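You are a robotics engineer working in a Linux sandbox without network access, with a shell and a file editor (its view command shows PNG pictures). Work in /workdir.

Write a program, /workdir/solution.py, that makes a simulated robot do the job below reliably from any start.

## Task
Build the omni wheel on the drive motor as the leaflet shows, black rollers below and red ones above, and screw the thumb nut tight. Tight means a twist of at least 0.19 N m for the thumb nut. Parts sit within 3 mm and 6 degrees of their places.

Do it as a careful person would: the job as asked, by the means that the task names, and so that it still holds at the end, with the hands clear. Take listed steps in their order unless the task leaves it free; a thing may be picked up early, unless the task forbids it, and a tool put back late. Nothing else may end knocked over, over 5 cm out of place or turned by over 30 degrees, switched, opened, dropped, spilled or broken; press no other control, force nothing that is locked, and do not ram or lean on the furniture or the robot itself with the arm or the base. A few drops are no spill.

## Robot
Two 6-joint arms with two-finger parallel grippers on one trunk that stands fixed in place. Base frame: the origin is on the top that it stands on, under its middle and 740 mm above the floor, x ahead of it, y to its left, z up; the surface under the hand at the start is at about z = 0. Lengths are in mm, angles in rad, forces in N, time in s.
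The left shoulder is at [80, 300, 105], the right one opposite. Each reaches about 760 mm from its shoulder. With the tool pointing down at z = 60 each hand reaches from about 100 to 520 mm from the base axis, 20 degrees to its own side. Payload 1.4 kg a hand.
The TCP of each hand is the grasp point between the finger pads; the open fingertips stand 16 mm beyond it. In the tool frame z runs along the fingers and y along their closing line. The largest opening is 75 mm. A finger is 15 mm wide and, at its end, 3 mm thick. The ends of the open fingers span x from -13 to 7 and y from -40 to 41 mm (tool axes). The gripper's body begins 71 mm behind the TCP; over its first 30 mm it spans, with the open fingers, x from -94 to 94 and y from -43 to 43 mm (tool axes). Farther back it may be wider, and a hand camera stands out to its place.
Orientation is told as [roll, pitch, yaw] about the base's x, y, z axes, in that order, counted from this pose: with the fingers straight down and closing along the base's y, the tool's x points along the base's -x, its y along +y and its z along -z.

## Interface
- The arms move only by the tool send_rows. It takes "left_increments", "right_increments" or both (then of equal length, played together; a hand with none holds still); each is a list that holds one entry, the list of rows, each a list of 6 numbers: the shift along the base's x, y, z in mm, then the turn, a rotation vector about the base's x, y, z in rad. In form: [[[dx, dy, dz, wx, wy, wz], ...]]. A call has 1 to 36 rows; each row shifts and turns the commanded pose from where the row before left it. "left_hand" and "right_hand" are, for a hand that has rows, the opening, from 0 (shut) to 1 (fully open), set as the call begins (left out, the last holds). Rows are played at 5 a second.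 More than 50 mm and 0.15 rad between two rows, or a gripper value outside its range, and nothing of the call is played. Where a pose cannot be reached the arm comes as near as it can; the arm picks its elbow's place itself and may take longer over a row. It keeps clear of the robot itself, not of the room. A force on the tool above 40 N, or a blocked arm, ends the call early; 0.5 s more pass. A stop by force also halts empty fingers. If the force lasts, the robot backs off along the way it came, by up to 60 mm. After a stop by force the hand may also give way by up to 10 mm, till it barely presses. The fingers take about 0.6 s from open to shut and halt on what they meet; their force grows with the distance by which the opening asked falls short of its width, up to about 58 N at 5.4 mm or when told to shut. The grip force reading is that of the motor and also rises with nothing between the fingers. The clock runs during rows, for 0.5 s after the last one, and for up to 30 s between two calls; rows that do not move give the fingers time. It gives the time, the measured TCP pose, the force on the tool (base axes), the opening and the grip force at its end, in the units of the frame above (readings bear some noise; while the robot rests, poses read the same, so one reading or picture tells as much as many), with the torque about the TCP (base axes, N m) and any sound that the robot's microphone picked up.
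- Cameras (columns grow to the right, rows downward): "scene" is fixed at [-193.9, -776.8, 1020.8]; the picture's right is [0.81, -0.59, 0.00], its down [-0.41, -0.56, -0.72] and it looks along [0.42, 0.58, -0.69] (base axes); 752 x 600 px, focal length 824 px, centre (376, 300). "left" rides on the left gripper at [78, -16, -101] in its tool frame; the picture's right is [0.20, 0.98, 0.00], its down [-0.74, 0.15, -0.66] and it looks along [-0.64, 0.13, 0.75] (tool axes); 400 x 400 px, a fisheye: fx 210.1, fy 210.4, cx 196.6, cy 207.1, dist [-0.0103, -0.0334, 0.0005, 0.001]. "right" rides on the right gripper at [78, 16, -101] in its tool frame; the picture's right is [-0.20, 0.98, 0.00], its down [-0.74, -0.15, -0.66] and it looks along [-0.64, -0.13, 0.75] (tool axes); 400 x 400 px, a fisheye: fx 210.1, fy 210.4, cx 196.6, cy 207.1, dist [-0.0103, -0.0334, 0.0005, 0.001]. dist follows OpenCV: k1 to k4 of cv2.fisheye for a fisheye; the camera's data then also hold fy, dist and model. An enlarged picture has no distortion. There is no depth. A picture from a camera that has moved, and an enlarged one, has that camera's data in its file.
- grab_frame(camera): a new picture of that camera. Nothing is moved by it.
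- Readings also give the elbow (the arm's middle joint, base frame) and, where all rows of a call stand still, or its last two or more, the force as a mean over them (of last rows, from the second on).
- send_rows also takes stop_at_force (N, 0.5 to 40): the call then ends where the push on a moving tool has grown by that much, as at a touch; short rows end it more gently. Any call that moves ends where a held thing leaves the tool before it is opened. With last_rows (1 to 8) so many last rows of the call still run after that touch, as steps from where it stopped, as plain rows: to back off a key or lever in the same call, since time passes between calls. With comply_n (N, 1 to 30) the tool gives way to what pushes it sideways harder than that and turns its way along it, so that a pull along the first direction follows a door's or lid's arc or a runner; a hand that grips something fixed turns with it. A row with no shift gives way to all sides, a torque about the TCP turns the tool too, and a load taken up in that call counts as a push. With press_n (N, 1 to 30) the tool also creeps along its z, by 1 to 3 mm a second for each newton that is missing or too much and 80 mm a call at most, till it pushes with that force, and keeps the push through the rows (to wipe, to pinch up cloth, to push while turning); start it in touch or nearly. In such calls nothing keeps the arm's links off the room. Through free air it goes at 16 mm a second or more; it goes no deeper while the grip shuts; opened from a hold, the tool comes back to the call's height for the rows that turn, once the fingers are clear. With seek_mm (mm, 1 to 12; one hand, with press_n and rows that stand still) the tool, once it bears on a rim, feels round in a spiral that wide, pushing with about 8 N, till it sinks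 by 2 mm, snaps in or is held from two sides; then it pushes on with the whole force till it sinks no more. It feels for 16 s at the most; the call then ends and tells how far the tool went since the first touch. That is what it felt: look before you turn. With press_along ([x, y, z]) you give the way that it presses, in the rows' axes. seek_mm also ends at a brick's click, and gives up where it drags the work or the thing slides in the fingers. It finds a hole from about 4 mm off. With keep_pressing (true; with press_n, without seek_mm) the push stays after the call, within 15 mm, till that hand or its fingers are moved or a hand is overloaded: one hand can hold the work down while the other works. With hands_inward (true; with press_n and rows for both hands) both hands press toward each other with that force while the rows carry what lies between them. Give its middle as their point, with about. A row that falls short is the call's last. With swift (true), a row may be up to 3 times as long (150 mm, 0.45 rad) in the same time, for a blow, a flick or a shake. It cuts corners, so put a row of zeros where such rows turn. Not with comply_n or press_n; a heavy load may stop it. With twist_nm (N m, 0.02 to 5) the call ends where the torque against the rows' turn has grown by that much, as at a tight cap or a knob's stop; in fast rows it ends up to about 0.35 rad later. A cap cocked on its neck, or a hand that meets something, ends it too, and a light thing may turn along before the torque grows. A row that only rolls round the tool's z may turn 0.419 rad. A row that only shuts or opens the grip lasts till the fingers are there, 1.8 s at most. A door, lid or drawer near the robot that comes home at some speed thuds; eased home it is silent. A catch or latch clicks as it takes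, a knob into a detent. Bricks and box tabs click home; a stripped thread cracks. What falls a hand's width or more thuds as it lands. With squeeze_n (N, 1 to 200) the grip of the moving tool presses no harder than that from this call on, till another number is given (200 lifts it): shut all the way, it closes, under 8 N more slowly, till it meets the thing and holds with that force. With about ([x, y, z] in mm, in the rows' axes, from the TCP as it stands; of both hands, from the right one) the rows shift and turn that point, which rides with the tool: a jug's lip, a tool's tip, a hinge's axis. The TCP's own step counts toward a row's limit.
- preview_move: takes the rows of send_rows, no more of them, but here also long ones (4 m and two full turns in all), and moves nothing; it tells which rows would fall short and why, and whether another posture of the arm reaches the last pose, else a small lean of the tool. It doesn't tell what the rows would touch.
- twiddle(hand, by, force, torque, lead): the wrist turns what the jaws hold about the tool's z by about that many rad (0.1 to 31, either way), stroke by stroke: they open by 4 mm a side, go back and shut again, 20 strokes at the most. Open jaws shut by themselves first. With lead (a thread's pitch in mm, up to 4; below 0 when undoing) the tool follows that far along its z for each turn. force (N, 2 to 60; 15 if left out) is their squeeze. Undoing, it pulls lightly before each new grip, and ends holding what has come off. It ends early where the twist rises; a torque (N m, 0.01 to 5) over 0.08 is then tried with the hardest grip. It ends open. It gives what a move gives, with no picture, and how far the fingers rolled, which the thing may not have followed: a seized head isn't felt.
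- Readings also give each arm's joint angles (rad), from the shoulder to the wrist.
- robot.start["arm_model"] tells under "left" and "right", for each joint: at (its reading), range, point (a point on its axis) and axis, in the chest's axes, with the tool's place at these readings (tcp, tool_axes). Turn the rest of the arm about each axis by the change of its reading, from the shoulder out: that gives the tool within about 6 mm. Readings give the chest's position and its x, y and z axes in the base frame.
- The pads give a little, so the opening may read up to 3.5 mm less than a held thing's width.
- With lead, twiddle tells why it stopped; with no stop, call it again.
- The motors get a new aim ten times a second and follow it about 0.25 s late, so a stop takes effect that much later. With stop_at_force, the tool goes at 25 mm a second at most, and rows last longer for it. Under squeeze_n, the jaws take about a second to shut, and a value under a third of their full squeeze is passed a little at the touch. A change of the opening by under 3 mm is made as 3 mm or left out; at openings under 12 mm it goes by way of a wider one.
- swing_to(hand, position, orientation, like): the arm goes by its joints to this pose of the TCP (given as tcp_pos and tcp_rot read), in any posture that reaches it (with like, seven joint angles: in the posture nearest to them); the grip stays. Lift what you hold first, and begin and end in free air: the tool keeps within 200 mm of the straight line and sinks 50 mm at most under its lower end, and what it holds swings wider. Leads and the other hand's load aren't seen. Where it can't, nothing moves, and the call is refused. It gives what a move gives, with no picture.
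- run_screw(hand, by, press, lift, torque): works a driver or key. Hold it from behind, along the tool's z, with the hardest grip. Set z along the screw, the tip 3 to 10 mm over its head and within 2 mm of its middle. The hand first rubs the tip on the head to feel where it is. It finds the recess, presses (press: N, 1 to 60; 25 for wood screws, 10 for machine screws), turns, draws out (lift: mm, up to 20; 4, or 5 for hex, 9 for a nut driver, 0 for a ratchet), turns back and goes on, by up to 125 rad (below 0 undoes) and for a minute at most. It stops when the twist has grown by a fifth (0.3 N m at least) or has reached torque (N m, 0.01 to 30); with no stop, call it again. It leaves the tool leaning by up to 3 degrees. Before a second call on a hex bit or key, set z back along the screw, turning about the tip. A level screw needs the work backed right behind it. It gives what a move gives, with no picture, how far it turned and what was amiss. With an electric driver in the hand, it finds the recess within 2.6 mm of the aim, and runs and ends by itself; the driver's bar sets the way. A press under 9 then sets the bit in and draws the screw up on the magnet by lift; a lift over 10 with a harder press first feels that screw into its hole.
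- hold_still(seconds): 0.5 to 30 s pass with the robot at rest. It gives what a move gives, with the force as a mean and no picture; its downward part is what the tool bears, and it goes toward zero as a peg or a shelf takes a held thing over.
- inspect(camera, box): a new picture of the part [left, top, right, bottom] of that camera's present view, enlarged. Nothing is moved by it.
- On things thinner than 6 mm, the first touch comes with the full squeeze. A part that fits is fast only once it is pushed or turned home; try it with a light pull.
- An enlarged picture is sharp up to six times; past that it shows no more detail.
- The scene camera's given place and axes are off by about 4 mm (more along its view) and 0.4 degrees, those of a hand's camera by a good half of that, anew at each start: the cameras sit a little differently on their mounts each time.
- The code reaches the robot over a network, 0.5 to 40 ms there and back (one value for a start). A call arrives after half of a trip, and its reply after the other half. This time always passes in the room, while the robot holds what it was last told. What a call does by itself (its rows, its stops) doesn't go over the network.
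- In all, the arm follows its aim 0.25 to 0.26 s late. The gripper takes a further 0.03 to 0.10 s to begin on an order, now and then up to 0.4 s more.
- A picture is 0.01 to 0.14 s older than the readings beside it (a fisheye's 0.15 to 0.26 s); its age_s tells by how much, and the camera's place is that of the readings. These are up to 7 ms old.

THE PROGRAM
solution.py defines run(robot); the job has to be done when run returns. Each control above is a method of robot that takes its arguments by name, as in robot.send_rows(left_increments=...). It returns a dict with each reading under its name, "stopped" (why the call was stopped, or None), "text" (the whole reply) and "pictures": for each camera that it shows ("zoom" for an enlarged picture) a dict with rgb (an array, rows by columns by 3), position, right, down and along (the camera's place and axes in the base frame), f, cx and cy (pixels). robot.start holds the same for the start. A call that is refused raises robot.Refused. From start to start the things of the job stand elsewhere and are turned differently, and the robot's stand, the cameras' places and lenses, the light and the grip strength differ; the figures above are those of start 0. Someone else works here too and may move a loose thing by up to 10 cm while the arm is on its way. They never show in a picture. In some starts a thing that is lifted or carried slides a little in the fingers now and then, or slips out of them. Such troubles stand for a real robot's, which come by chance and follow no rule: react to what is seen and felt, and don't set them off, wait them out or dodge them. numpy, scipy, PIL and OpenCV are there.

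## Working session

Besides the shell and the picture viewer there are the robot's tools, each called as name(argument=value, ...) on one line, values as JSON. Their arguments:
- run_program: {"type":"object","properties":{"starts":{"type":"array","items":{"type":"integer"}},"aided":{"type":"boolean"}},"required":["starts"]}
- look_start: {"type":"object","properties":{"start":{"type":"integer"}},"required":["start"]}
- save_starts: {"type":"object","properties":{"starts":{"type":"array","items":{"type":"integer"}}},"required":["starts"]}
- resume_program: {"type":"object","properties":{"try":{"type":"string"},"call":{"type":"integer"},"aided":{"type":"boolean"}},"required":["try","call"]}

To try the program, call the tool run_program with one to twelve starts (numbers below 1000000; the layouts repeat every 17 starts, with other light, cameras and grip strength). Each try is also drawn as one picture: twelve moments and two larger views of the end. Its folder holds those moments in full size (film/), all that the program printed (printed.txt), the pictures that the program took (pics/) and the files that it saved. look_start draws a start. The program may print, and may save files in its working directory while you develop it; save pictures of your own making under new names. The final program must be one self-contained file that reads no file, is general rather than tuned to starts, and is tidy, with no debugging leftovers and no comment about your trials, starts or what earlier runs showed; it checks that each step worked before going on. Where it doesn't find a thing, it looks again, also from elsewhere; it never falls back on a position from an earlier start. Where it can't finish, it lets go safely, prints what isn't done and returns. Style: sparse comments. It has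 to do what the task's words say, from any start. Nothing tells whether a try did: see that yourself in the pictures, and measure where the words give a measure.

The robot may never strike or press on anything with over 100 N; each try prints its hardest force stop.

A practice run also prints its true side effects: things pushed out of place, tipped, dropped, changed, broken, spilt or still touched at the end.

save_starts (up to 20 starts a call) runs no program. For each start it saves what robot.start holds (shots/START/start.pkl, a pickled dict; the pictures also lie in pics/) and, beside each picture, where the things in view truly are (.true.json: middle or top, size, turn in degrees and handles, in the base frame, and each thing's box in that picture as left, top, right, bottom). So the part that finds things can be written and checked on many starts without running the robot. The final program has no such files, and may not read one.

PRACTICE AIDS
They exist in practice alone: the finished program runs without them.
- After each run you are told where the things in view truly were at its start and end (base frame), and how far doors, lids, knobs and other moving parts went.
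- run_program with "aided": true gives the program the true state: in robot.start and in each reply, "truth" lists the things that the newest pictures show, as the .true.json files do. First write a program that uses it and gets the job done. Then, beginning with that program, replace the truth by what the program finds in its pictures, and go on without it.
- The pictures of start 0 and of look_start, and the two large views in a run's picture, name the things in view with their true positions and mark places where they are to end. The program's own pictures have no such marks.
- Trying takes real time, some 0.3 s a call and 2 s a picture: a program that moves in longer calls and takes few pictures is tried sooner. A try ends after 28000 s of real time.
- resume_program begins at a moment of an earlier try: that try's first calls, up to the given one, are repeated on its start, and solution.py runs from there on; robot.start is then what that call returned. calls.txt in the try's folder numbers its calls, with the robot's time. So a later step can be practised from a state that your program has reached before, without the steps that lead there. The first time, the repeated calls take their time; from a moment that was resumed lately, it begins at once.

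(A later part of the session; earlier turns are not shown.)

run_program(starts=[139,142,148,156,171,172,175,178,179,180,181,184])

```text
start 139: the program ran to its end; ended at 1253 s after 916 calls; force stops 0; side effects: none; picture: runs/030_start139/film.png
truly, at the start (base frame, mm): drive motor middle [304.0, -117.0, 72.0], turned 18.0 degrees; white star plate middle [299.0, 98.0, 15.0], turned 91.0 degrees; blue star plate middle [344.0, 333.0, 21.0], turned 33.0 degrees; yellow star plate middle [445.0, 77.0, 18.0], turned -97.0 degrees; black roller middle [173.0, -302.0, 22.0], turned -74.0 degrees; black roller middle [246.0, -374.0, 22.0], turned -74.0 degrees; black roller middle [269.0, -274.0, 22.0], turned -74.0 degrees; black roller middle [342.0, -346.0, 22.0], turned -74.0 degrees; red roller middle [198.0, -388.0, 22.0], turned -74.0 degrees; red roller middle [221.0, -288.0, 22.0], turned -74.0 degrees; red roller middle [294.0, -360.0, 22.0], turned -74.0 degrees; red roller middle [317.0, -260.0, 22.0], turned -74.0 degrees; thumb nut middle [550.0, -341.0, 8.0], turned -131.0 degrees; round block middle [402.0, 281.0, 7.0], turned -104.0 degrees; roller rack middle [258.0, -324.0, 13.0], turned -74.0 degrees; round block middle [330.0, 145.0, 7.0], turned -94.0 degrees
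truly, at the end (base frame, mm): drive motor middle [304.0, -117.0, 72.0], turned 18.0 degrees; white star plate middle [304.0, -116.0, 86.0], turned 17.0 degrees; blue star plate middle [304.0, -117.0, 106.0], turned -72.0 degrees; yellow star plate middle [303.0, -117.0, 124.0], turned -72.0 degrees; black roller middle [317.0, -161.0, 89.0], turned -163.0 degrees; black roller middle [290.0, -73.0, 89.0], turned 17.0 degrees; black roller middle [260.0, -130.0, 89.0], turned -73.0 degrees; black roller middle [347.0, -102.0, 89.0], turned -73.0 degrees; red roller middle [263.0, -96.0, 117.0], turned 63.0 degrees; red roller middle [283.0, -158.0, 117.0], turned 153.0 degrees; red roller middle [325.0, -76.0, 117.0], turned -27.0 degrees; red roller middle [344.0, -138.0, 117.0], turned -118.0 degrees; thumb nut middle [304.0, -117.0, 135.0], turned -23.0 degrees; roller rack middle [256.0, -328.0, 13.0], turned -72.0 degrees; round block middle [424.0, 289.0, 7.0], turned -99.0 degrees; round block middle [330.0, 146.0, 7.0], turned -94.0 degrees
Setback: injected drop
Setback: the black is not where it was
Setback: the black is out of sight
Setback: injected drop
Setback: injected loose
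Setback: injected drop
Setback: the red is out of sight
Setback: injected loose
Setback: the nut lies elsewhere
The wheel is built and the nut is tight.

start 142: the program ran to its end; ended at 1251 s after 947 calls; force stops 0; side effects: none; picture: runs/030_start142/film.png
truly, at the start (base frame, mm): drive motor middle [348.0, 47.0, 72.0], turned -4.0 degrees; white star plate middle [179.0, 155.0, 6.0], turned -174.0 degrees; blue star plate middle [454.0, 469.0, 14.0], turned -84.0 degrees; yellow star plate middle [433.0, 202.0, 18.0], turned -72.0 degrees; black roller middle [243.0, -96.0, 22.0], turned -93.0 degrees; black roller middle [288.0, -188.0, 22.0], turned -93.0 degrees; black roller middle [343.0, -101.0, 22.0], turned -93.0 degrees; black roller middle [388.0, -193.0, 22.0], turned -93.0 degrees; red roller middle [238.0, -186.0, 22.0], turned -93.0 degrees; red roller middle [293.0, -98.0, 22.0], turned -93.0 degrees; red roller middle [338.0, -191.0, 22.0], turned -93.0 degrees; red roller middle [393.0, -103.0, 22.0], turned -93.0 degrees; thumb nut middle [489.0, -21.0, 8.0], turned -109.0 degrees; round block middle [433.0, 202.0, 7.0], turned -72.0 degrees; round block middle [310.0, 240.0, 7.0], turned -90.0 degrees; round block middle [367.0, 417.0, 7.0], turned -73.0 degrees
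truly, at the end (base frame, mm): drive motor middle [348.0, 47.0, 72.0], turned -4.0 degrees; white star plate middle [348.0, 47.0, 86.0], turned 176.0 degrees; blue star plate middle [348.0, 47.0, 106.0], turned 176.0 degrees; yellow star plate middle [348.0, 47.0, 124.0], turned -94.0 degrees; black roller middle [394.0, 45.0, 89.0], turned -94.0 degrees; black roller middle [344.0, 1.0, 89.0], turned -4.0 degrees; black roller middle [351.0, 93.0, 89.0], turned 176.0 degrees; black roller middle [302.0, 50.0, 89.0], turned 86.0 degrees; red roller middle [382.0, 78.0, 117.0], turned -48.0 degrees; red roller middle [313.0, 17.0, 117.0], turned -49.0 degrees; red roller middle [378.0, 13.0, 117.0], turned -139.0 degrees; red roller middle [318.0, 81.0, 117.0], turned -139.0 degrees; thumb nut middle [348.0, 47.0, 135.0], turned -23.0 degrees; round block middle [367.0, 417.0, 7.0], turned -73.0 degrees; round block middle [310.0, 240.0, 7.0], turned -90.0 degrees; roller rack middle [318.0, -144.0, 13.0], turned -93.0 degrees
Setback: injected loose
Setback: injected drop
Setback: the black needs another hold
Setback: injected loose
Setback: injected drop
Setback: injected drop
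The wheel is built and the nut is tight.

start 148: the program ran to its end; ended at 1271 s after 884 calls; force stops 1, the hardest at 46 N; side effects: none; picture: runs/030_start148/film.png
truly, at the start (base frame, mm): drive motor middle [346.0, -3.0, 72.0], turned 58.0 degrees; white star plate middle [330.0, 167.0, 19.0], turned -92.0 degrees; blue star plate middle [306.0, 385.0, 24.0], turned -6.0 degrees; yellow star plate middle [470.0, 249.0, 18.0], turned -97.0 degrees; black roller middle [316.0, -188.0, 22.0], turned -107.0 degrees; black roller middle [337.0, -289.0, 22.0], turned -107.0 degrees; black roller middle [411.0, -217.0, 22.0], turned -107.0 degrees; black roller middle [433.0, -318.0, 22.0], turned -107.0 degrees; red roller middle [290.0, -274.0, 22.0], turned -107.0 degrees; red roller middle [364.0, -203.0, 22.0], turned -107.0 degrees; red roller middle [385.0, -303.0, 22.0], turned -107.0 degrees; red roller middle [459.0, -232.0, 22.0], turned -107.0 degrees; thumb nut middle [497.0, 109.0, 8.0], turned 38.0 degrees; roller rack middle [375.0, -253.0, 13.0], turned -107.0 degrees; round block middle [470.0, 249.0, 7.0], turned -97.0 degrees; round block middle [341.0, 198.0, 7.0], turned -82.0 degrees
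truly, at the end (base frame, mm): drive motor middle [346.0, -3.0, 72.0], turned 58.0 degrees; white star plate middle [346.0, -3.0, 86.0], turned -122.0 degrees; blue star plate middle [346.0, -3.0, 106.0], turned -122.0 degrees; yellow star plate middle [346.0, -3.0, 124.0], turned 148.0 degrees; black roller middle [321.0, -42.0, 89.0], turned 148.0 degrees; black roller middle [308.0, 21.0, 89.0], turned -122.0 degrees; black roller middle [384.0, -28.0, 89.0], turned -122.0 degrees; black roller middle [370.0, 36.0, 89.0], turned 148.0 degrees; red roller middle [335.0, 42.0, 117.0], turned -167.0 degrees; red roller middle [356.0, -47.0, 117.0], turned -167.0 degrees; red roller middle [391.0, 7.0, 117.0], turned 102.0 degrees; red roller middle [302.0, -13.0, 117.0], turned -77.0 degrees; thumb nut middle [346.0, -3.0, 135.0], turned 115.0 degrees; round block middle [259.0, 367.0, 7.0], turned -124.0 degrees; roller rack middle [376.0, -253.0, 13.0], turned -107.0 degrees; round block middle [341.0, 199.0, 7.0], turned -81.0 degrees
Setback: injected drop
Setback: injected loose
Setback: injected loose
Setback: injected drop
Setback: injected drop
Setback: the red is not gripped
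Setback: the hand does not get to the red
Setback: stopped in row 13 (right hand): the force on the tool passed its limit at 46 N (the readings are from after the stop); t
The wheel is built and the nut is tight.

start 156: the program ran to its end; ended at 1362 s after 879 calls; force stops 0; side effects: none; picture: runs/030_start156/film.png
truly, at the start (base frame, mm): drive motor middle [304.0, -117.0, 72.0], turned 18.0 degrees; white star plate middle [299.0, 98.0, 15.0], turned 91.0 degrees; blue star plate middle [344.0, 333.0, 21.0], turned 33.0 degrees; yellow star plate middle [445.0, 77.0, 18.0], turned -97.0 degrees; black roller middle [173.0, -302.0, 22.0], turned -74.0 degrees; black roller middle [246.0, -374.0, 22.0], turned -74.0 degrees; black roller middle [269.0, -274.0, 22.0], turned -74.0 degrees; black roller middle [342.0, -346.0, 22.0], turned -74.0 degrees; red roller middle [198.0, -388.0, 22.0], turned -74.0 degrees; red roller middle [221.0, -288.0, 22.0], turned -74.0 degrees; red roller middle [294.0, -360.0, 22.0], turned -74.0 degrees; red roller middle [317.0, -260.0, 22.0], turned -74.0 degrees; thumb nut middle [550.0, -341.0, 8.0], turned -131.0 degrees; round block middle [402.0, 281.0, 7.0], turned -104.0 degrees; roller rack middle [258.0, -324.0, 13.0], turned -74.0 degrees; round block middle [330.0, 145.0, 7.0], turned -94.0 degrees
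truly, at the end (base frame, mm): drive motor middle [304.0, -117.0, 72.0], turned 18.0 degrees; white star plate middle [304.0, -116.0, 86.0], turned 17.0 degrees; blue star plate middle [304.0, -117.0, 106.0], turned -72.0 degrees; yellow star plate middle [304.0, -117.0, 124.0], turned -162.0 degrees; black roller middle [317.0, -161.0, 89.0], turned 17.0 degrees; black roller middle [260.0, -130.0, 89.0], turned 107.0 degrees; black roller middle [348.0, -103.0, 89.0], turned 107.0 degrees; black roller middle [290.0, -73.0, 89.0], turned 17.0 degrees; red roller middle [325.0, -76.0, 117.0], turned -27.0 degrees; red roller middle [263.0, -96.0, 117.0], turned 63.0 degrees; red roller middle [344.0, -138.0, 117.0], turned -117.0 degrees; red roller middle [283.0, -158.0, 117.0], turned 153.0 degrees; thumb nut middle [304.0, -117.0, 135.0], turned 45.0 degrees; roller rack middle [260.0, -323.0, 13.0], turned -74.0 degrees; round block middle [402.0, 281.0, 7.0], turned -104.0 degrees; round block middle [330.0, 146.0, 7.0], turned -95.0 degrees
Setback: injected drop
Setback: injected drop
Setback: injected loose
Setback: the hand does not get to the red
Setback: the red needs another hold
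Setback: injected drop
Setback: injected loose
The wheel is built and the nut is tight.

start 171: the program ran to its end; ended at 1409 s after 1006 calls; force stops 0; side effects: none; picture: runs/030_start171/film.png
truly, at the start (base frame, mm): drive motor middle [309.0, 23.0, 72.0], turned 68.0 degrees; white star plate middle [156.0, 171.0, 6.0], turned 179.0 degrees; blue star plate middle [428.0, 455.0, 26.0], turned 125.0 degrees; yellow star plate middle [431.0, 244.0, 18.0], turned -90.0 degrees; black roller middle [251.0, -147.0, 22.0], turned -98.0 degrees; black roller middle [289.0, -243.0, 22.0], turned -98.0 degrees; black roller middle [350.0, -160.0, 22.0], turned -98.0 degrees; black roller middle [388.0, -256.0, 22.0], turned -98.0 degrees; red roller middle [239.0, -236.0, 22.0], turned -98.0 degrees; red roller middle [301.0, -153.0, 22.0], turned -98.0 degrees; red roller middle [338.0, -249.0, 22.0], turned -98.0 degrees; red roller middle [400.0, -166.0, 22.0], turned -98.0 degrees; thumb nut middle [459.0, 20.0, 8.0], turned 80.0 degrees; round block middle [431.0, 244.0, 7.0], turned -90.0 degrees; round block middle [310.0, 240.0, 7.0], turned -90.0 degrees; roller rack middle [320.0, -201.0, 13.0], turned -98.0 degrees
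truly, at the end (base frame, mm): drive motor middle [309.0, 23.0, 72.0], turned 68.0 degrees; white star plate middle [309.0, 23.0, 86.0], turned 157.0 degrees; blue star plate middle [309.0, 23.0, 106.0], turned -22.0 degrees; yellow star plate middle [309.0, 23.0, 124.0], turned 157.0 degrees; black roller middle [351.0, 5.0, 89.0], turned -113.0 degrees; black roller middle [327.0, 65.0, 89.0], turned -22.0 degrees; black roller middle [266.0, 40.0, 89.0], turned -113.0 degrees; black roller middle [291.0, -20.0, 89.0], turned 157.0 degrees; red roller middle [267.0, 4.0, 117.0], turned -68.0 degrees; red roller middle [326.0, -20.0, 117.0], turned -157.0 degrees; red roller middle [351.0, 40.0, 117.0], turned -67.0 degrees; red roller middle [292.0, 65.0, 117.0], turned -158.0 degrees; thumb nut middle [309.0, 23.0, 135.0], turned 123.0 degrees; round block middle [310.0, 240.0, 7.0], turned -90.0 degrees; roller rack middle [319.0, -201.0, 13.0], turned -97.0 degrees; round block middle [431.0, 244.0, 7.0], turned -90.0 degrees
Setback: the white lies elsewhere
Setback: injected loose
Setback: the black lies elsewhere
Setback: injected drop
Setback: injected loose
Setback: the blue lies elsewhere
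Setback: injected drop
Setback: the red needs another hold
Setback: the red lies elsewhere
Setback: injected drop
The wheel is built and the nut is tight.

start 172: the program ran to its end; ended at 1239 s after 864 calls; force stops 0; side effects: none; picture: runs/030_start172/film.png
truly, at the start (base frame, mm): drive motor middle [232.0, 80.0, 72.0], turned -13.0 degrees; white star plate middle [219.0, 259.0, 18.0], turned 18.0 degrees; blue star plate middle [225.0, 534.0, 14.0], turned -135.0 degrees; yellow star plate middle [375.0, 350.0, 18.0], turned -82.0 degrees; black roller middle [186.0, -119.0, 22.0], turned -86.0 degrees; black roller middle [243.0, -205.0, 22.0], turned -86.0 degrees; black roller middle [286.0, -111.0, 22.0], turned -86.0 degrees; black roller middle [343.0, -197.0, 22.0], turned -86.0 degrees; red roller middle [193.0, -209.0, 22.0], turned -86.0 degrees; red roller middle [236.0, -115.0, 22.0], turned -86.0 degrees; red roller middle [293.0, -201.0, 22.0], turned -86.0 degrees; red roller middle [336.0, -108.0, 22.0], turned -86.0 degrees; thumb nut middle [349.0, 90.0, 8.0], turned 15.0 degrees; round block middle [375.0, 350.0, 7.0], turned -82.0 degrees; round block middle [241.0, 291.0, 7.0], turned -87.0 degrees; roller rack middle [265.0, -158.0, 13.0], turned -86.0 degrees
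truly, at the end (base frame, mm): drive motor middle [232.0, 80.0, 72.0], turned -13.0 degrees; white star plate middle [232.0, 80.0, 86.0], turned -13.0 degrees; blue star plate middle [232.0, 80.0, 106.0], turned 76.0 degrees; yellow star plate middle [232.0, 80.0, 124.0], turned 167.0 degrees; black roller middle [243.0, 125.0, 89.0], turned -13.0 degrees; black roller middle [188.0, 91.0, 89.0], turned -103.0 degrees; black roller middle [222.0, 36.0, 89.0], turned 166.0 degrees; black roller middle [277.0, 70.0, 89.0], turned 76.0 degrees; red roller middle [193.0, 56.0, 117.0], turned -59.0 degrees; red roller middle [208.0, 120.0, 117.0], turned -149.0 degrees; red roller middle [272.0, 104.0, 117.0], turned -59.0 degrees; red roller middle [256.0, 41.0, 117.0], turned -149.0 degrees; thumb nut middle [232.0, 80.0, 135.0], turned -6.0 degrees; round block middle [242.0, 292.0, 7.0], turned -87.0 degrees; round block middle [310.0, 493.0, 7.0], turned -53.0 degrees; round block middle [375.0, 350.0, 7.0], turned -82.0 degrees
Setback: injected drop
Setback: the black needs another hold
Setback: injected drop
Setback: injected loose
Setback: injected loose
Setback: injected drop
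Setback: the nut has turned in the fingers
The wheel is built and the nut is tight.

start 175: the program ran to its end; ended at 1237 s after 876 calls; force stops 0; side effects: none; picture: runs/030_start175/film.png
truly, at the start (base frame, mm): drive motor middle [370.0, -104.0, 72.0], turned -84.0 degrees; white star plate middle [140.0, -36.0, 6.0], turned 113.0 degrees; blue star plate middle [263.0, 366.0, 23.0], turned -50.0 degrees; yellow star plate middle [412.0, 167.0, 18.0], turned -63.0 degrees; black roller middle [227.0, -261.0, 22.0], turned -88.0 degrees; black roller middle [280.0, -350.0, 22.0], turned -88.0 degrees; black roller middle [327.0, -258.0, 22.0], turned -88.0 degrees; black roller middle [380.0, -347.0, 22.0], turned -88.0 degrees; red roller middle [230.0, -351.0, 22.0], turned -88.0 degrees; red roller middle [277.0, -260.0, 22.0], turned -88.0 degrees; red roller middle [330.0, -348.0, 22.0], turned -88.0 degrees; red roller middle [377.0, -257.0, 22.0], turned -88.0 degrees; thumb nut middle [432.0, 48.0, 8.0], turned 113.0 degrees; roller rack middle [304.0, -304.0, 13.0], turned -88.0 degrees; round block middle [412.0, 167.0, 7.0], turned -63.0 degrees; round block middle [227.0, 319.0, 7.0], turned -109.0 degrees
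truly, at the end (base frame, mm): drive motor middle [370.0, -104.0, 72.0], turned -84.0 degrees; white star plate middle [370.0, -104.0, 86.0], turned 6.0 degrees; blue star plate middle [370.0, -104.0, 106.0], turned -174.0 degrees; yellow star plate middle [370.0, -104.0, 124.0], turned -84.0 degrees; black roller middle [324.0, -110.0, 89.0], turned 96.0 degrees; black roller middle [365.0, -59.0, 89.0], turned 6.0 degrees; black roller middle [375.0, -150.0, 89.0], turned 6.0 degrees; black roller middle [416.0, -100.0, 89.0], turned 96.0 degrees; red roller middle [342.0, -140.0, 117.0], turned -39.0 degrees; red roller middle [405.0, -133.0, 117.0], turned -129.0 degrees; red roller middle [399.0, -68.0, 117.0], turned -39.0 degrees; red roller middle [334.0, -76.0, 117.0], turned 51.0 degrees; thumb nut middle [370.0, -104.0, 135.0], turned -172.0 degrees; round block middle [227.0, 319.0, 7.0], turned -109.0 degrees; roller rack middle [303.0, -304.0, 13.0], turned -89.0 degrees; round block middle [260.0, 140.0, 7.0], turned -90.0 degrees
Setback: injected drop
Setback: injected loose
Setback: injected loose
Setback: injected drop
Setback: the yellow lies elsewhere
Setback: injected drop
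Setback: no nut part is in sight and in reach
Setback: the nut lies elsewhere
The wheel is built and the nut is tight.

start 178: the program ran to its end; ended at 1127 s after 787 calls; force stops 0; side effects: none; picture: runs/030_start178/film.png
truly, at the start (base frame, mm): drive motor middle [338.0, -104.0, 72.0], turned 17.0 degrees; white star plate middle [154.0, -15.0, 6.0], turned -102.0 degrees; blue star plate middle [257.0, 284.0, 24.0], turned 173.0 degrees; yellow star plate middle [458.0, 207.0, 18.0], turned -79.0 degrees; black roller middle [268.0, -274.0, 22.0], turned -105.0 degrees; black roller middle [293.0, -374.0, 22.0], turned -105.0 degrees; black roller middle [364.0, -300.0, 22.0], turned -105.0 degrees; black roller middle [389.0, -400.0, 22.0], turned -105.0 degrees; red roller middle [244.0, -361.0, 22.0], turned -105.0 degrees; red roller middle [316.0, -287.0, 22.0], turned -105.0 degrees; red roller middle [341.0, -387.0, 22.0], turned -105.0 degrees; red roller middle [413.0, -313.0, 22.0], turned -105.0 degrees; thumb nut middle [377.0, 34.0, 8.0], turned -171.0 degrees; roller rack middle [329.0, -337.0, 13.0], turned -105.0 degrees; round block middle [458.0, 207.0, 7.0], turned -79.0 degrees; round block middle [269.0, 236.0, 7.0], turned -58.0 degrees
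truly, at the end (base frame, mm): drive motor middle [338.0, -104.0, 72.0], turned 16.0 degrees; white star plate middle [338.0, -104.0, 86.0], turned -73.0 degrees; blue star plate middle [338.0, -105.0, 106.0], turned -164.0 degrees; yellow star plate middle [338.0, -105.0, 124.0], turned -163.0 degrees; black roller middle [350.0, -148.0, 89.0], turned 17.0 degrees; black roller middle [324.0, -60.0, 89.0], turned 17.0 degrees; black roller middle [294.0, -118.0, 89.0], turned -73.0 degrees; black roller middle [382.0, -92.0, 89.0], turned 107.0 degrees; red roller middle [316.0, -145.0, 117.0], turned -28.0 degrees; red roller middle [298.0, -83.0, 117.0], turned -118.0 degrees; red roller middle [360.0, -64.0, 117.0], turned -28.0 degrees; red roller middle [378.0, -127.0, 117.0], turned 61.0 degrees; thumb nut middle [338.0, -104.0, 135.0], turned 155.0 degrees; roller rack middle [328.0, -337.0, 13.0], turned -105.0 degrees; round block middle [270.0, 235.0, 7.0], turned -58.0 degrees; round block middle [310.0, 140.0, 7.0], turned -90.0 degrees
Setback: injected loose
Setback: injected drop
Setback: injected loose
Setback: injected drop
Setback: injected drop
The wheel is built and the nut is tight.

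start 179: the program ran to its end; ended at 1243 s after 877 calls; force stops 0; side effects: none; picture: runs/030_start179/film.png
truly, at the start (base frame, mm): drive motor middle [364.0, 22.0, 72.0], turned -72.0 degrees; white star plate middle [273.0, 182.0, 14.0], turned 102.0 degrees; blue star plate middle [206.0, 479.0, 14.0], turned 134.0 degrees; yellow star plate middle [433.0, 226.0, 18.0], turned -67.0 degrees; black roller middle [251.0, -253.0, 22.0], turned -57.0 degrees; black roller middle [342.0, -302.0, 22.0], turned -57.0 degrees; black roller middle [335.0, -199.0, 22.0], turned -57.0 degrees; black roller middle [426.0, -247.0, 22.0], turned -57.0 degrees; red roller middle [300.0, -329.0, 22.0], turned -57.0 degrees; red roller middle [293.0, -226.0, 22.0], turned -57.0 degrees; red roller middle [384.0, -274.0, 22.0], turned -57.0 degrees; red roller middle [377.0, -172.0, 22.0], turned -57.0 degrees; thumb nut middle [485.0, 40.0, 8.0], turned 7.0 degrees; round block middle [433.0, 226.0, 7.0], turned -67.0 degrees; roller rack middle [339.0, -250.0, 13.0], turned -57.0 degrees; round block middle [310.0, 240.0, 7.0], turned -90.0 degrees
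truly, at the end (base frame, mm): drive motor middle [364.0, 22.0, 72.0], turned -72.0 degrees; white star plate middle [364.0, 22.0, 86.0], turned 19.0 degrees; blue star plate middle [364.0, 22.0, 106.0], turned 109.0 degrees; yellow star plate middle [364.0, 22.0, 124.0], turned 18.0 degrees; black roller middle [320.0, 7.0, 89.0], turned 109.0 degrees; black roller middle [349.0, 66.0, 89.0], turned 19.0 degrees; black roller middle [379.0, -21.0, 89.0], turned 19.0 degrees; black roller middle [407.0, 37.0, 89.0], turned 109.0 degrees; red roller middle [344.0, -19.0, 117.0], turned -26.0 degrees; red roller middle [384.0, 64.0, 117.0], turned -25.0 degrees; red roller middle [405.0, 2.0, 117.0], turned 64.0 degrees; red roller middle [322.0, 42.0, 117.0], turned 64.0 degrees; thumb nut middle [364.0, 22.0, 135.0], turned 121.0 degrees; round block middle [244.0, 399.0, 7.0], turned -111.0 degrees; roller rack middle [338.0, -250.0, 13.0], turned -57.0 degrees; round block middle [310.0, 240.0, 7.0], turned -90.0 degrees
Setback: the motor lies elsewhere
Setback: injected loose
Setback: injected drop
Setback: the black needs another hold
Setback: injected drop
Setback: injected drop
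Setback: injected loose
The wheel is built and the nut is tight.

start 180: the program crashed; ended at 2045 s after 1574 calls; force stops 0; side effects: ow nut is still touched; picture: runs/030_start180/film.png
truly, at the start (base frame, mm): drive motor middle [481.0, 47.0, 72.0], turned 103.0 degrees; white star plate middle [413.0, -182.0, 6.0], turned -49.0 degrees; blue star plate middle [694.0, 124.0, 14.0], turned 43.0 degrees; yellow star plate middle [666.0, -149.0, 18.0], turned -172.0 degrees; black roller middle [231.0, -28.0, 22.0], turned -166.0 degrees; black roller middle [155.0, -99.0, 22.0], turned -166.0 degrees; black roller middle [255.0, -125.0, 22.0], turned -166.0 degrees; black roller middle [180.0, -196.0, 22.0], turned -166.0 degrees; red roller middle [143.0, -50.0, 22.0], turned -166.0 degrees; red roller middle [243.0, -77.0, 22.0], turned -166.0 degrees; red roller middle [167.0, -147.0, 22.0], turned -166.0 degrees; red roller middle [267.0, -174.0, 22.0], turned -166.0 degrees; thumb nut middle [536.0, -201.0, 8.0], turned -72.0 degrees; wheel leaflet middle [439.0, -389.0, 133.0], turned 179.0 degrees; roller rack middle [205.0, -112.0, 13.0], turned -166.0 degrees; round block middle [666.0, -149.0, 7.0], turned -172.0 degrees
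truly, at the end (base frame, mm): drive motor middle [481.0, 47.0, 72.0], turned 103.0 degrees; white star plate middle [481.0, 47.0, 86.0], turned 10.0 degrees; blue star plate middle [481.0, 47.0, 106.0], turned 10.0 degrees; yellow star plate middle [481.0, 47.0, 124.0], turned -168.0 degrees; black roller middle [472.0, 92.0, 89.0], turned 10.0 degrees; black roller middle [526.0, 55.0, 89.0], turned 100.0 degrees; black roller middle [488.0, 2.0, 89.0], turned -170.0 degrees; black roller middle [436.0, 39.0, 89.0], turned 100.0 degrees; red roller middle [506.0, 85.0, 117.0], turned -35.0 degrees; red roller middle [519.0, 21.0, 117.0], turned -125.0 degrees; red roller middle [455.0, 9.0, 117.0], turned -34.0 degrees; red roller middle [443.0, 72.0, 117.0], turned 55.0 degrees; thumb nut middle [481.0, 47.0, 135.0], turned 145.0 degrees; round block middle [667.0, 11.0, 7.0], turned -147.0 degrees; wheel leaflet middle [439.0, -389.0, 133.0], turned 179.0 degrees; round block middle [681.0, -162.0, 7.0], turned -166.0 degrees
Setback: the seat is out of reach with this hold
Setback: the white needs another hold
Setback: injected loose
Setback: injected drop
Setback: injected drop
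Setback: injected drop
Setback: injected loose
Setback: stopped in row 7 (right hand): the held thing left the tool; the commanded pose is now the measured one
Setback: the nut lies elsewhere
Setback: the nut is out of sight
Setback: the nut is not to be seen on the wheel
Setback: the nut does not go home
Setback: the nut does not go home
Traceback (most recent call last):
  File "solution.py", line 1803, in run
    build(work, robot.Refused)
    ~~~~~^^^^^^^^^^^^^^^^^^^^^
  File "solution.py", line 1789, in build
    return work.tighten()
           ~~~~~~~~~~~~^^
  File "solution.py", line 1715, in tighten
    reached, felt = self.snug(path, 0, angle - 0.05, 0.1)
                    ~~~~~~~~~^^^^^^^^^^^^^^^^^^^^^^^^^^^^
  File "solution.py", line 1681, in snug
    arm.play([q + arm.lag * np.clip((q - p) / 0.001, -1, 1)] * 2)
    ~~~~~~~~^^^^^^^^^^^^^^^^^^^^^^^^^^^^^^^^^^^^^^^^^^^^^^^^^^^^^
  File "solution.py", line 1863, in _play
    if _P[0]+_N[0]>1500: raise RuntimeError('budget')
                         ^^^^^^^^^^^^^^^^^^^^^^^^^^^^
RuntimeError: budget

start 181: the program ran to its end; ended at 1243 s after 927 calls; force stops 0; side effects: none; picture: runs/030_start181/film.png
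truly, at the start (base frame, mm): drive motor middle [332.0, -3.0, 72.0], turned 67.0 degrees; white star plate middle [224.0, 261.0, 17.0], turned 50.0 degrees; blue star plate middle [263.0, 486.0, 14.0], turned -42.0 degrees; yellow star plate middle [421.0, 244.0, 18.0], turned -122.0 degrees; black roller middle [201.0, -155.0, 22.0], turned -88.0 degrees; black roller middle [254.0, -243.0, 22.0], turned -88.0 degrees; black roller middle [301.0, -151.0, 22.0], turned -88.0 degrees; black roller middle [353.0, -240.0, 22.0], turned -88.0 degrees; red roller middle [204.0, -245.0, 22.0], turned -88.0 degrees; red roller middle [251.0, -153.0, 22.0], turned -88.0 degrees; red roller middle [304.0, -241.0, 22.0], turned -88.0 degrees; red roller middle [351.0, -150.0, 22.0], turned -88.0 degrees; thumb nut middle [479.0, 117.0, 8.0], turned 110.0 degrees; round block middle [421.0, 244.0, 7.0], turned -122.0 degrees; round block middle [267.0, 244.0, 7.0], turned -106.0 degrees; round block middle [274.0, 392.0, 7.0], turned -79.0 degrees
truly, at the end (base frame, mm): drive motor middle [332.0, -3.0, 72.0], turned 67.0 degrees; white star plate middle [332.0, -3.0, 86.0], turned -24.0 degrees; blue star plate middle [332.0, -3.0, 106.0], turned 155.0 degrees; yellow star plate middle [332.0, -3.0, 124.0], turned 155.0 degrees; black roller middle [290.0, 15.0, 89.0], turned -114.0 degrees; black roller middle [313.0, -45.0, 89.0], turned -24.0 degrees; black roller middle [374.0, -22.0, 89.0], turned -114.0 degrees; black roller middle [350.0, 39.0, 89.0], turned -24.0 degrees; red roller middle [375.0, 12.0, 117.0], turned -70.0 degrees; red roller middle [316.0, 41.0, 117.0], turned -160.0 degrees; red roller middle [348.0, -46.0, 117.0], turned 20.0 degrees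; red roller middle [289.0, -18.0, 117.0], turned -70.0 degrees; thumb nut middle [332.0, -3.0, 135.0], turned 131.0 degrees; round block middle [274.0, 392.0, 7.0], turned -79.0 degrees; round block middle [267.0, 244.0, 7.0], turned -106.0 degrees; roller rack middle [276.0, -197.0, 13.0], turned -88.0 degrees
Setback: injected drop
Setback: the motor lies elsewhere
Setback: injected drop
Setback: injected loose
Setback: the black needs another hold
Setback: stopped in row 11 (left hand): the held thing left the tool; the commanded pose is now the measured one
Setback: injected drop
Setback: injected loose
The wheel is built and the nut is tight.

start 184: the program ran to its end; ended at 1139 s after 965 calls; force stops 0; side effects: none; picture: runs/030_start184/film.png
truly, at the start (base frame, mm): drive motor middle [289.0, -93.0, 72.0], turned 15.0 degrees; white star plate middle [166.0, 99.0, 6.0], turned -153.0 degrees; blue star plate middle [227.0, 303.0, 22.0], turned 7.0 degrees; yellow star plate middle [503.0, 133.0, 18.0], turned -88.0 degrees; black roller middle [348.0, -232.0, 22.0], turned -94.0 degrees; black roller middle [391.0, -325.0, 22.0], turned -94.0 degrees; black roller middle [448.0, -239.0, 22.0], turned -94.0 degrees; black roller middle [491.0, -332.0, 22.0], turned -94.0 degrees; red roller middle [342.0, -322.0, 22.0], turned -94.0 degrees; red roller middle [398.0, -236.0, 22.0], turned -94.0 degrees; red roller middle [441.0, -329.0, 22.0], turned -94.0 degrees; red roller middle [498.0, -243.0, 22.0], turned -94.0 degrees; thumb nut middle [550.0, 32.0, 8.0], turned -90.0 degrees; roller rack middle [420.0, -282.0, 13.0], turned -94.0 degrees; round block middle [292.0, 297.0, 7.0], turned -70.0 degrees; round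 block middle [310.0, 140.0, 7.0], turned -90.0 degrees
truly, at the end (base frame, mm): drive motor middle [289.0, -93.0, 72.0], turned 15.0 degrees; white star plate middle [289.0, -93.0, 86.0], turned -165.0 degrees; blue star plate middle [289.0, -93.0, 106.0], turned -75.0 degrees; yellow star plate middle [503.0, 133.0, 18.0], turned -88.0 degrees; black roller middle [301.0, -138.0, 89.0], turned -165.0 degrees; black roller middle [276.0, -49.0, 89.0], turned 15.0 degrees; black roller middle [333.0, -81.0, 89.0], turned 105.0 degrees; red roller middle [266.0, -132.0, 117.0], turned -30.0 degrees; red roller middle [329.0, -116.0, 117.0], turned -120.0 degrees; red roller middle [312.0, -53.0, 117.0], turned -30.0 degrees; red roller middle [326.0, -137.0, 26.0], turned -96.0 degrees; thumb nut middle [550.0, 32.0, 8.0], turned -90.0 degrees; round block middle [292.0, 297.0, 7.0], turned -70.0 degrees; roller rack middle [420.0, -282.0, 13.0], turned -94.0 degrees; round block middle [310.0, 140.0, 7.0], turned -90.0 degrees
Setback: stopped in row 8 (left hand): the held thing left the tool; the commanded pose is now the measured one
Setback: injected drop
Setback: injected loose
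Setback: injected loose
Setback: injected drop
Setback: injected drop
Setback: no red part is in sight and in reach
Setback: no red part is in sight and in reach
Setback: no red part is in sight and in reach
Setback: no red part is in sight and in reach
Setback: no red part is in sight and in reach
Setback: no red part is in sight and in reach
Setback: no red part is in sight and in reach
Setback: no red part is in sight and in reach
Setback: no red part is in sight and in reach
Setback: no red part is in sight and in reach
Not done: the nut is not tight; parts not fitted: 1 red, 1 yellow, 1 nut
```

```bash
cd /workdir/dev; cp -r src src_030; wc -l src/*.py
```

```text
   85 src/a_base.py
  202 src/b_shapes.py
  338 src/c_fit.py
   62 src/d_kin.py
  237 src/e_robot.py
  159 src/f_plan.py
  200 src/g_survey.py
  486 src/h_work.py
   45 src/z_main.py
 1814 total
```

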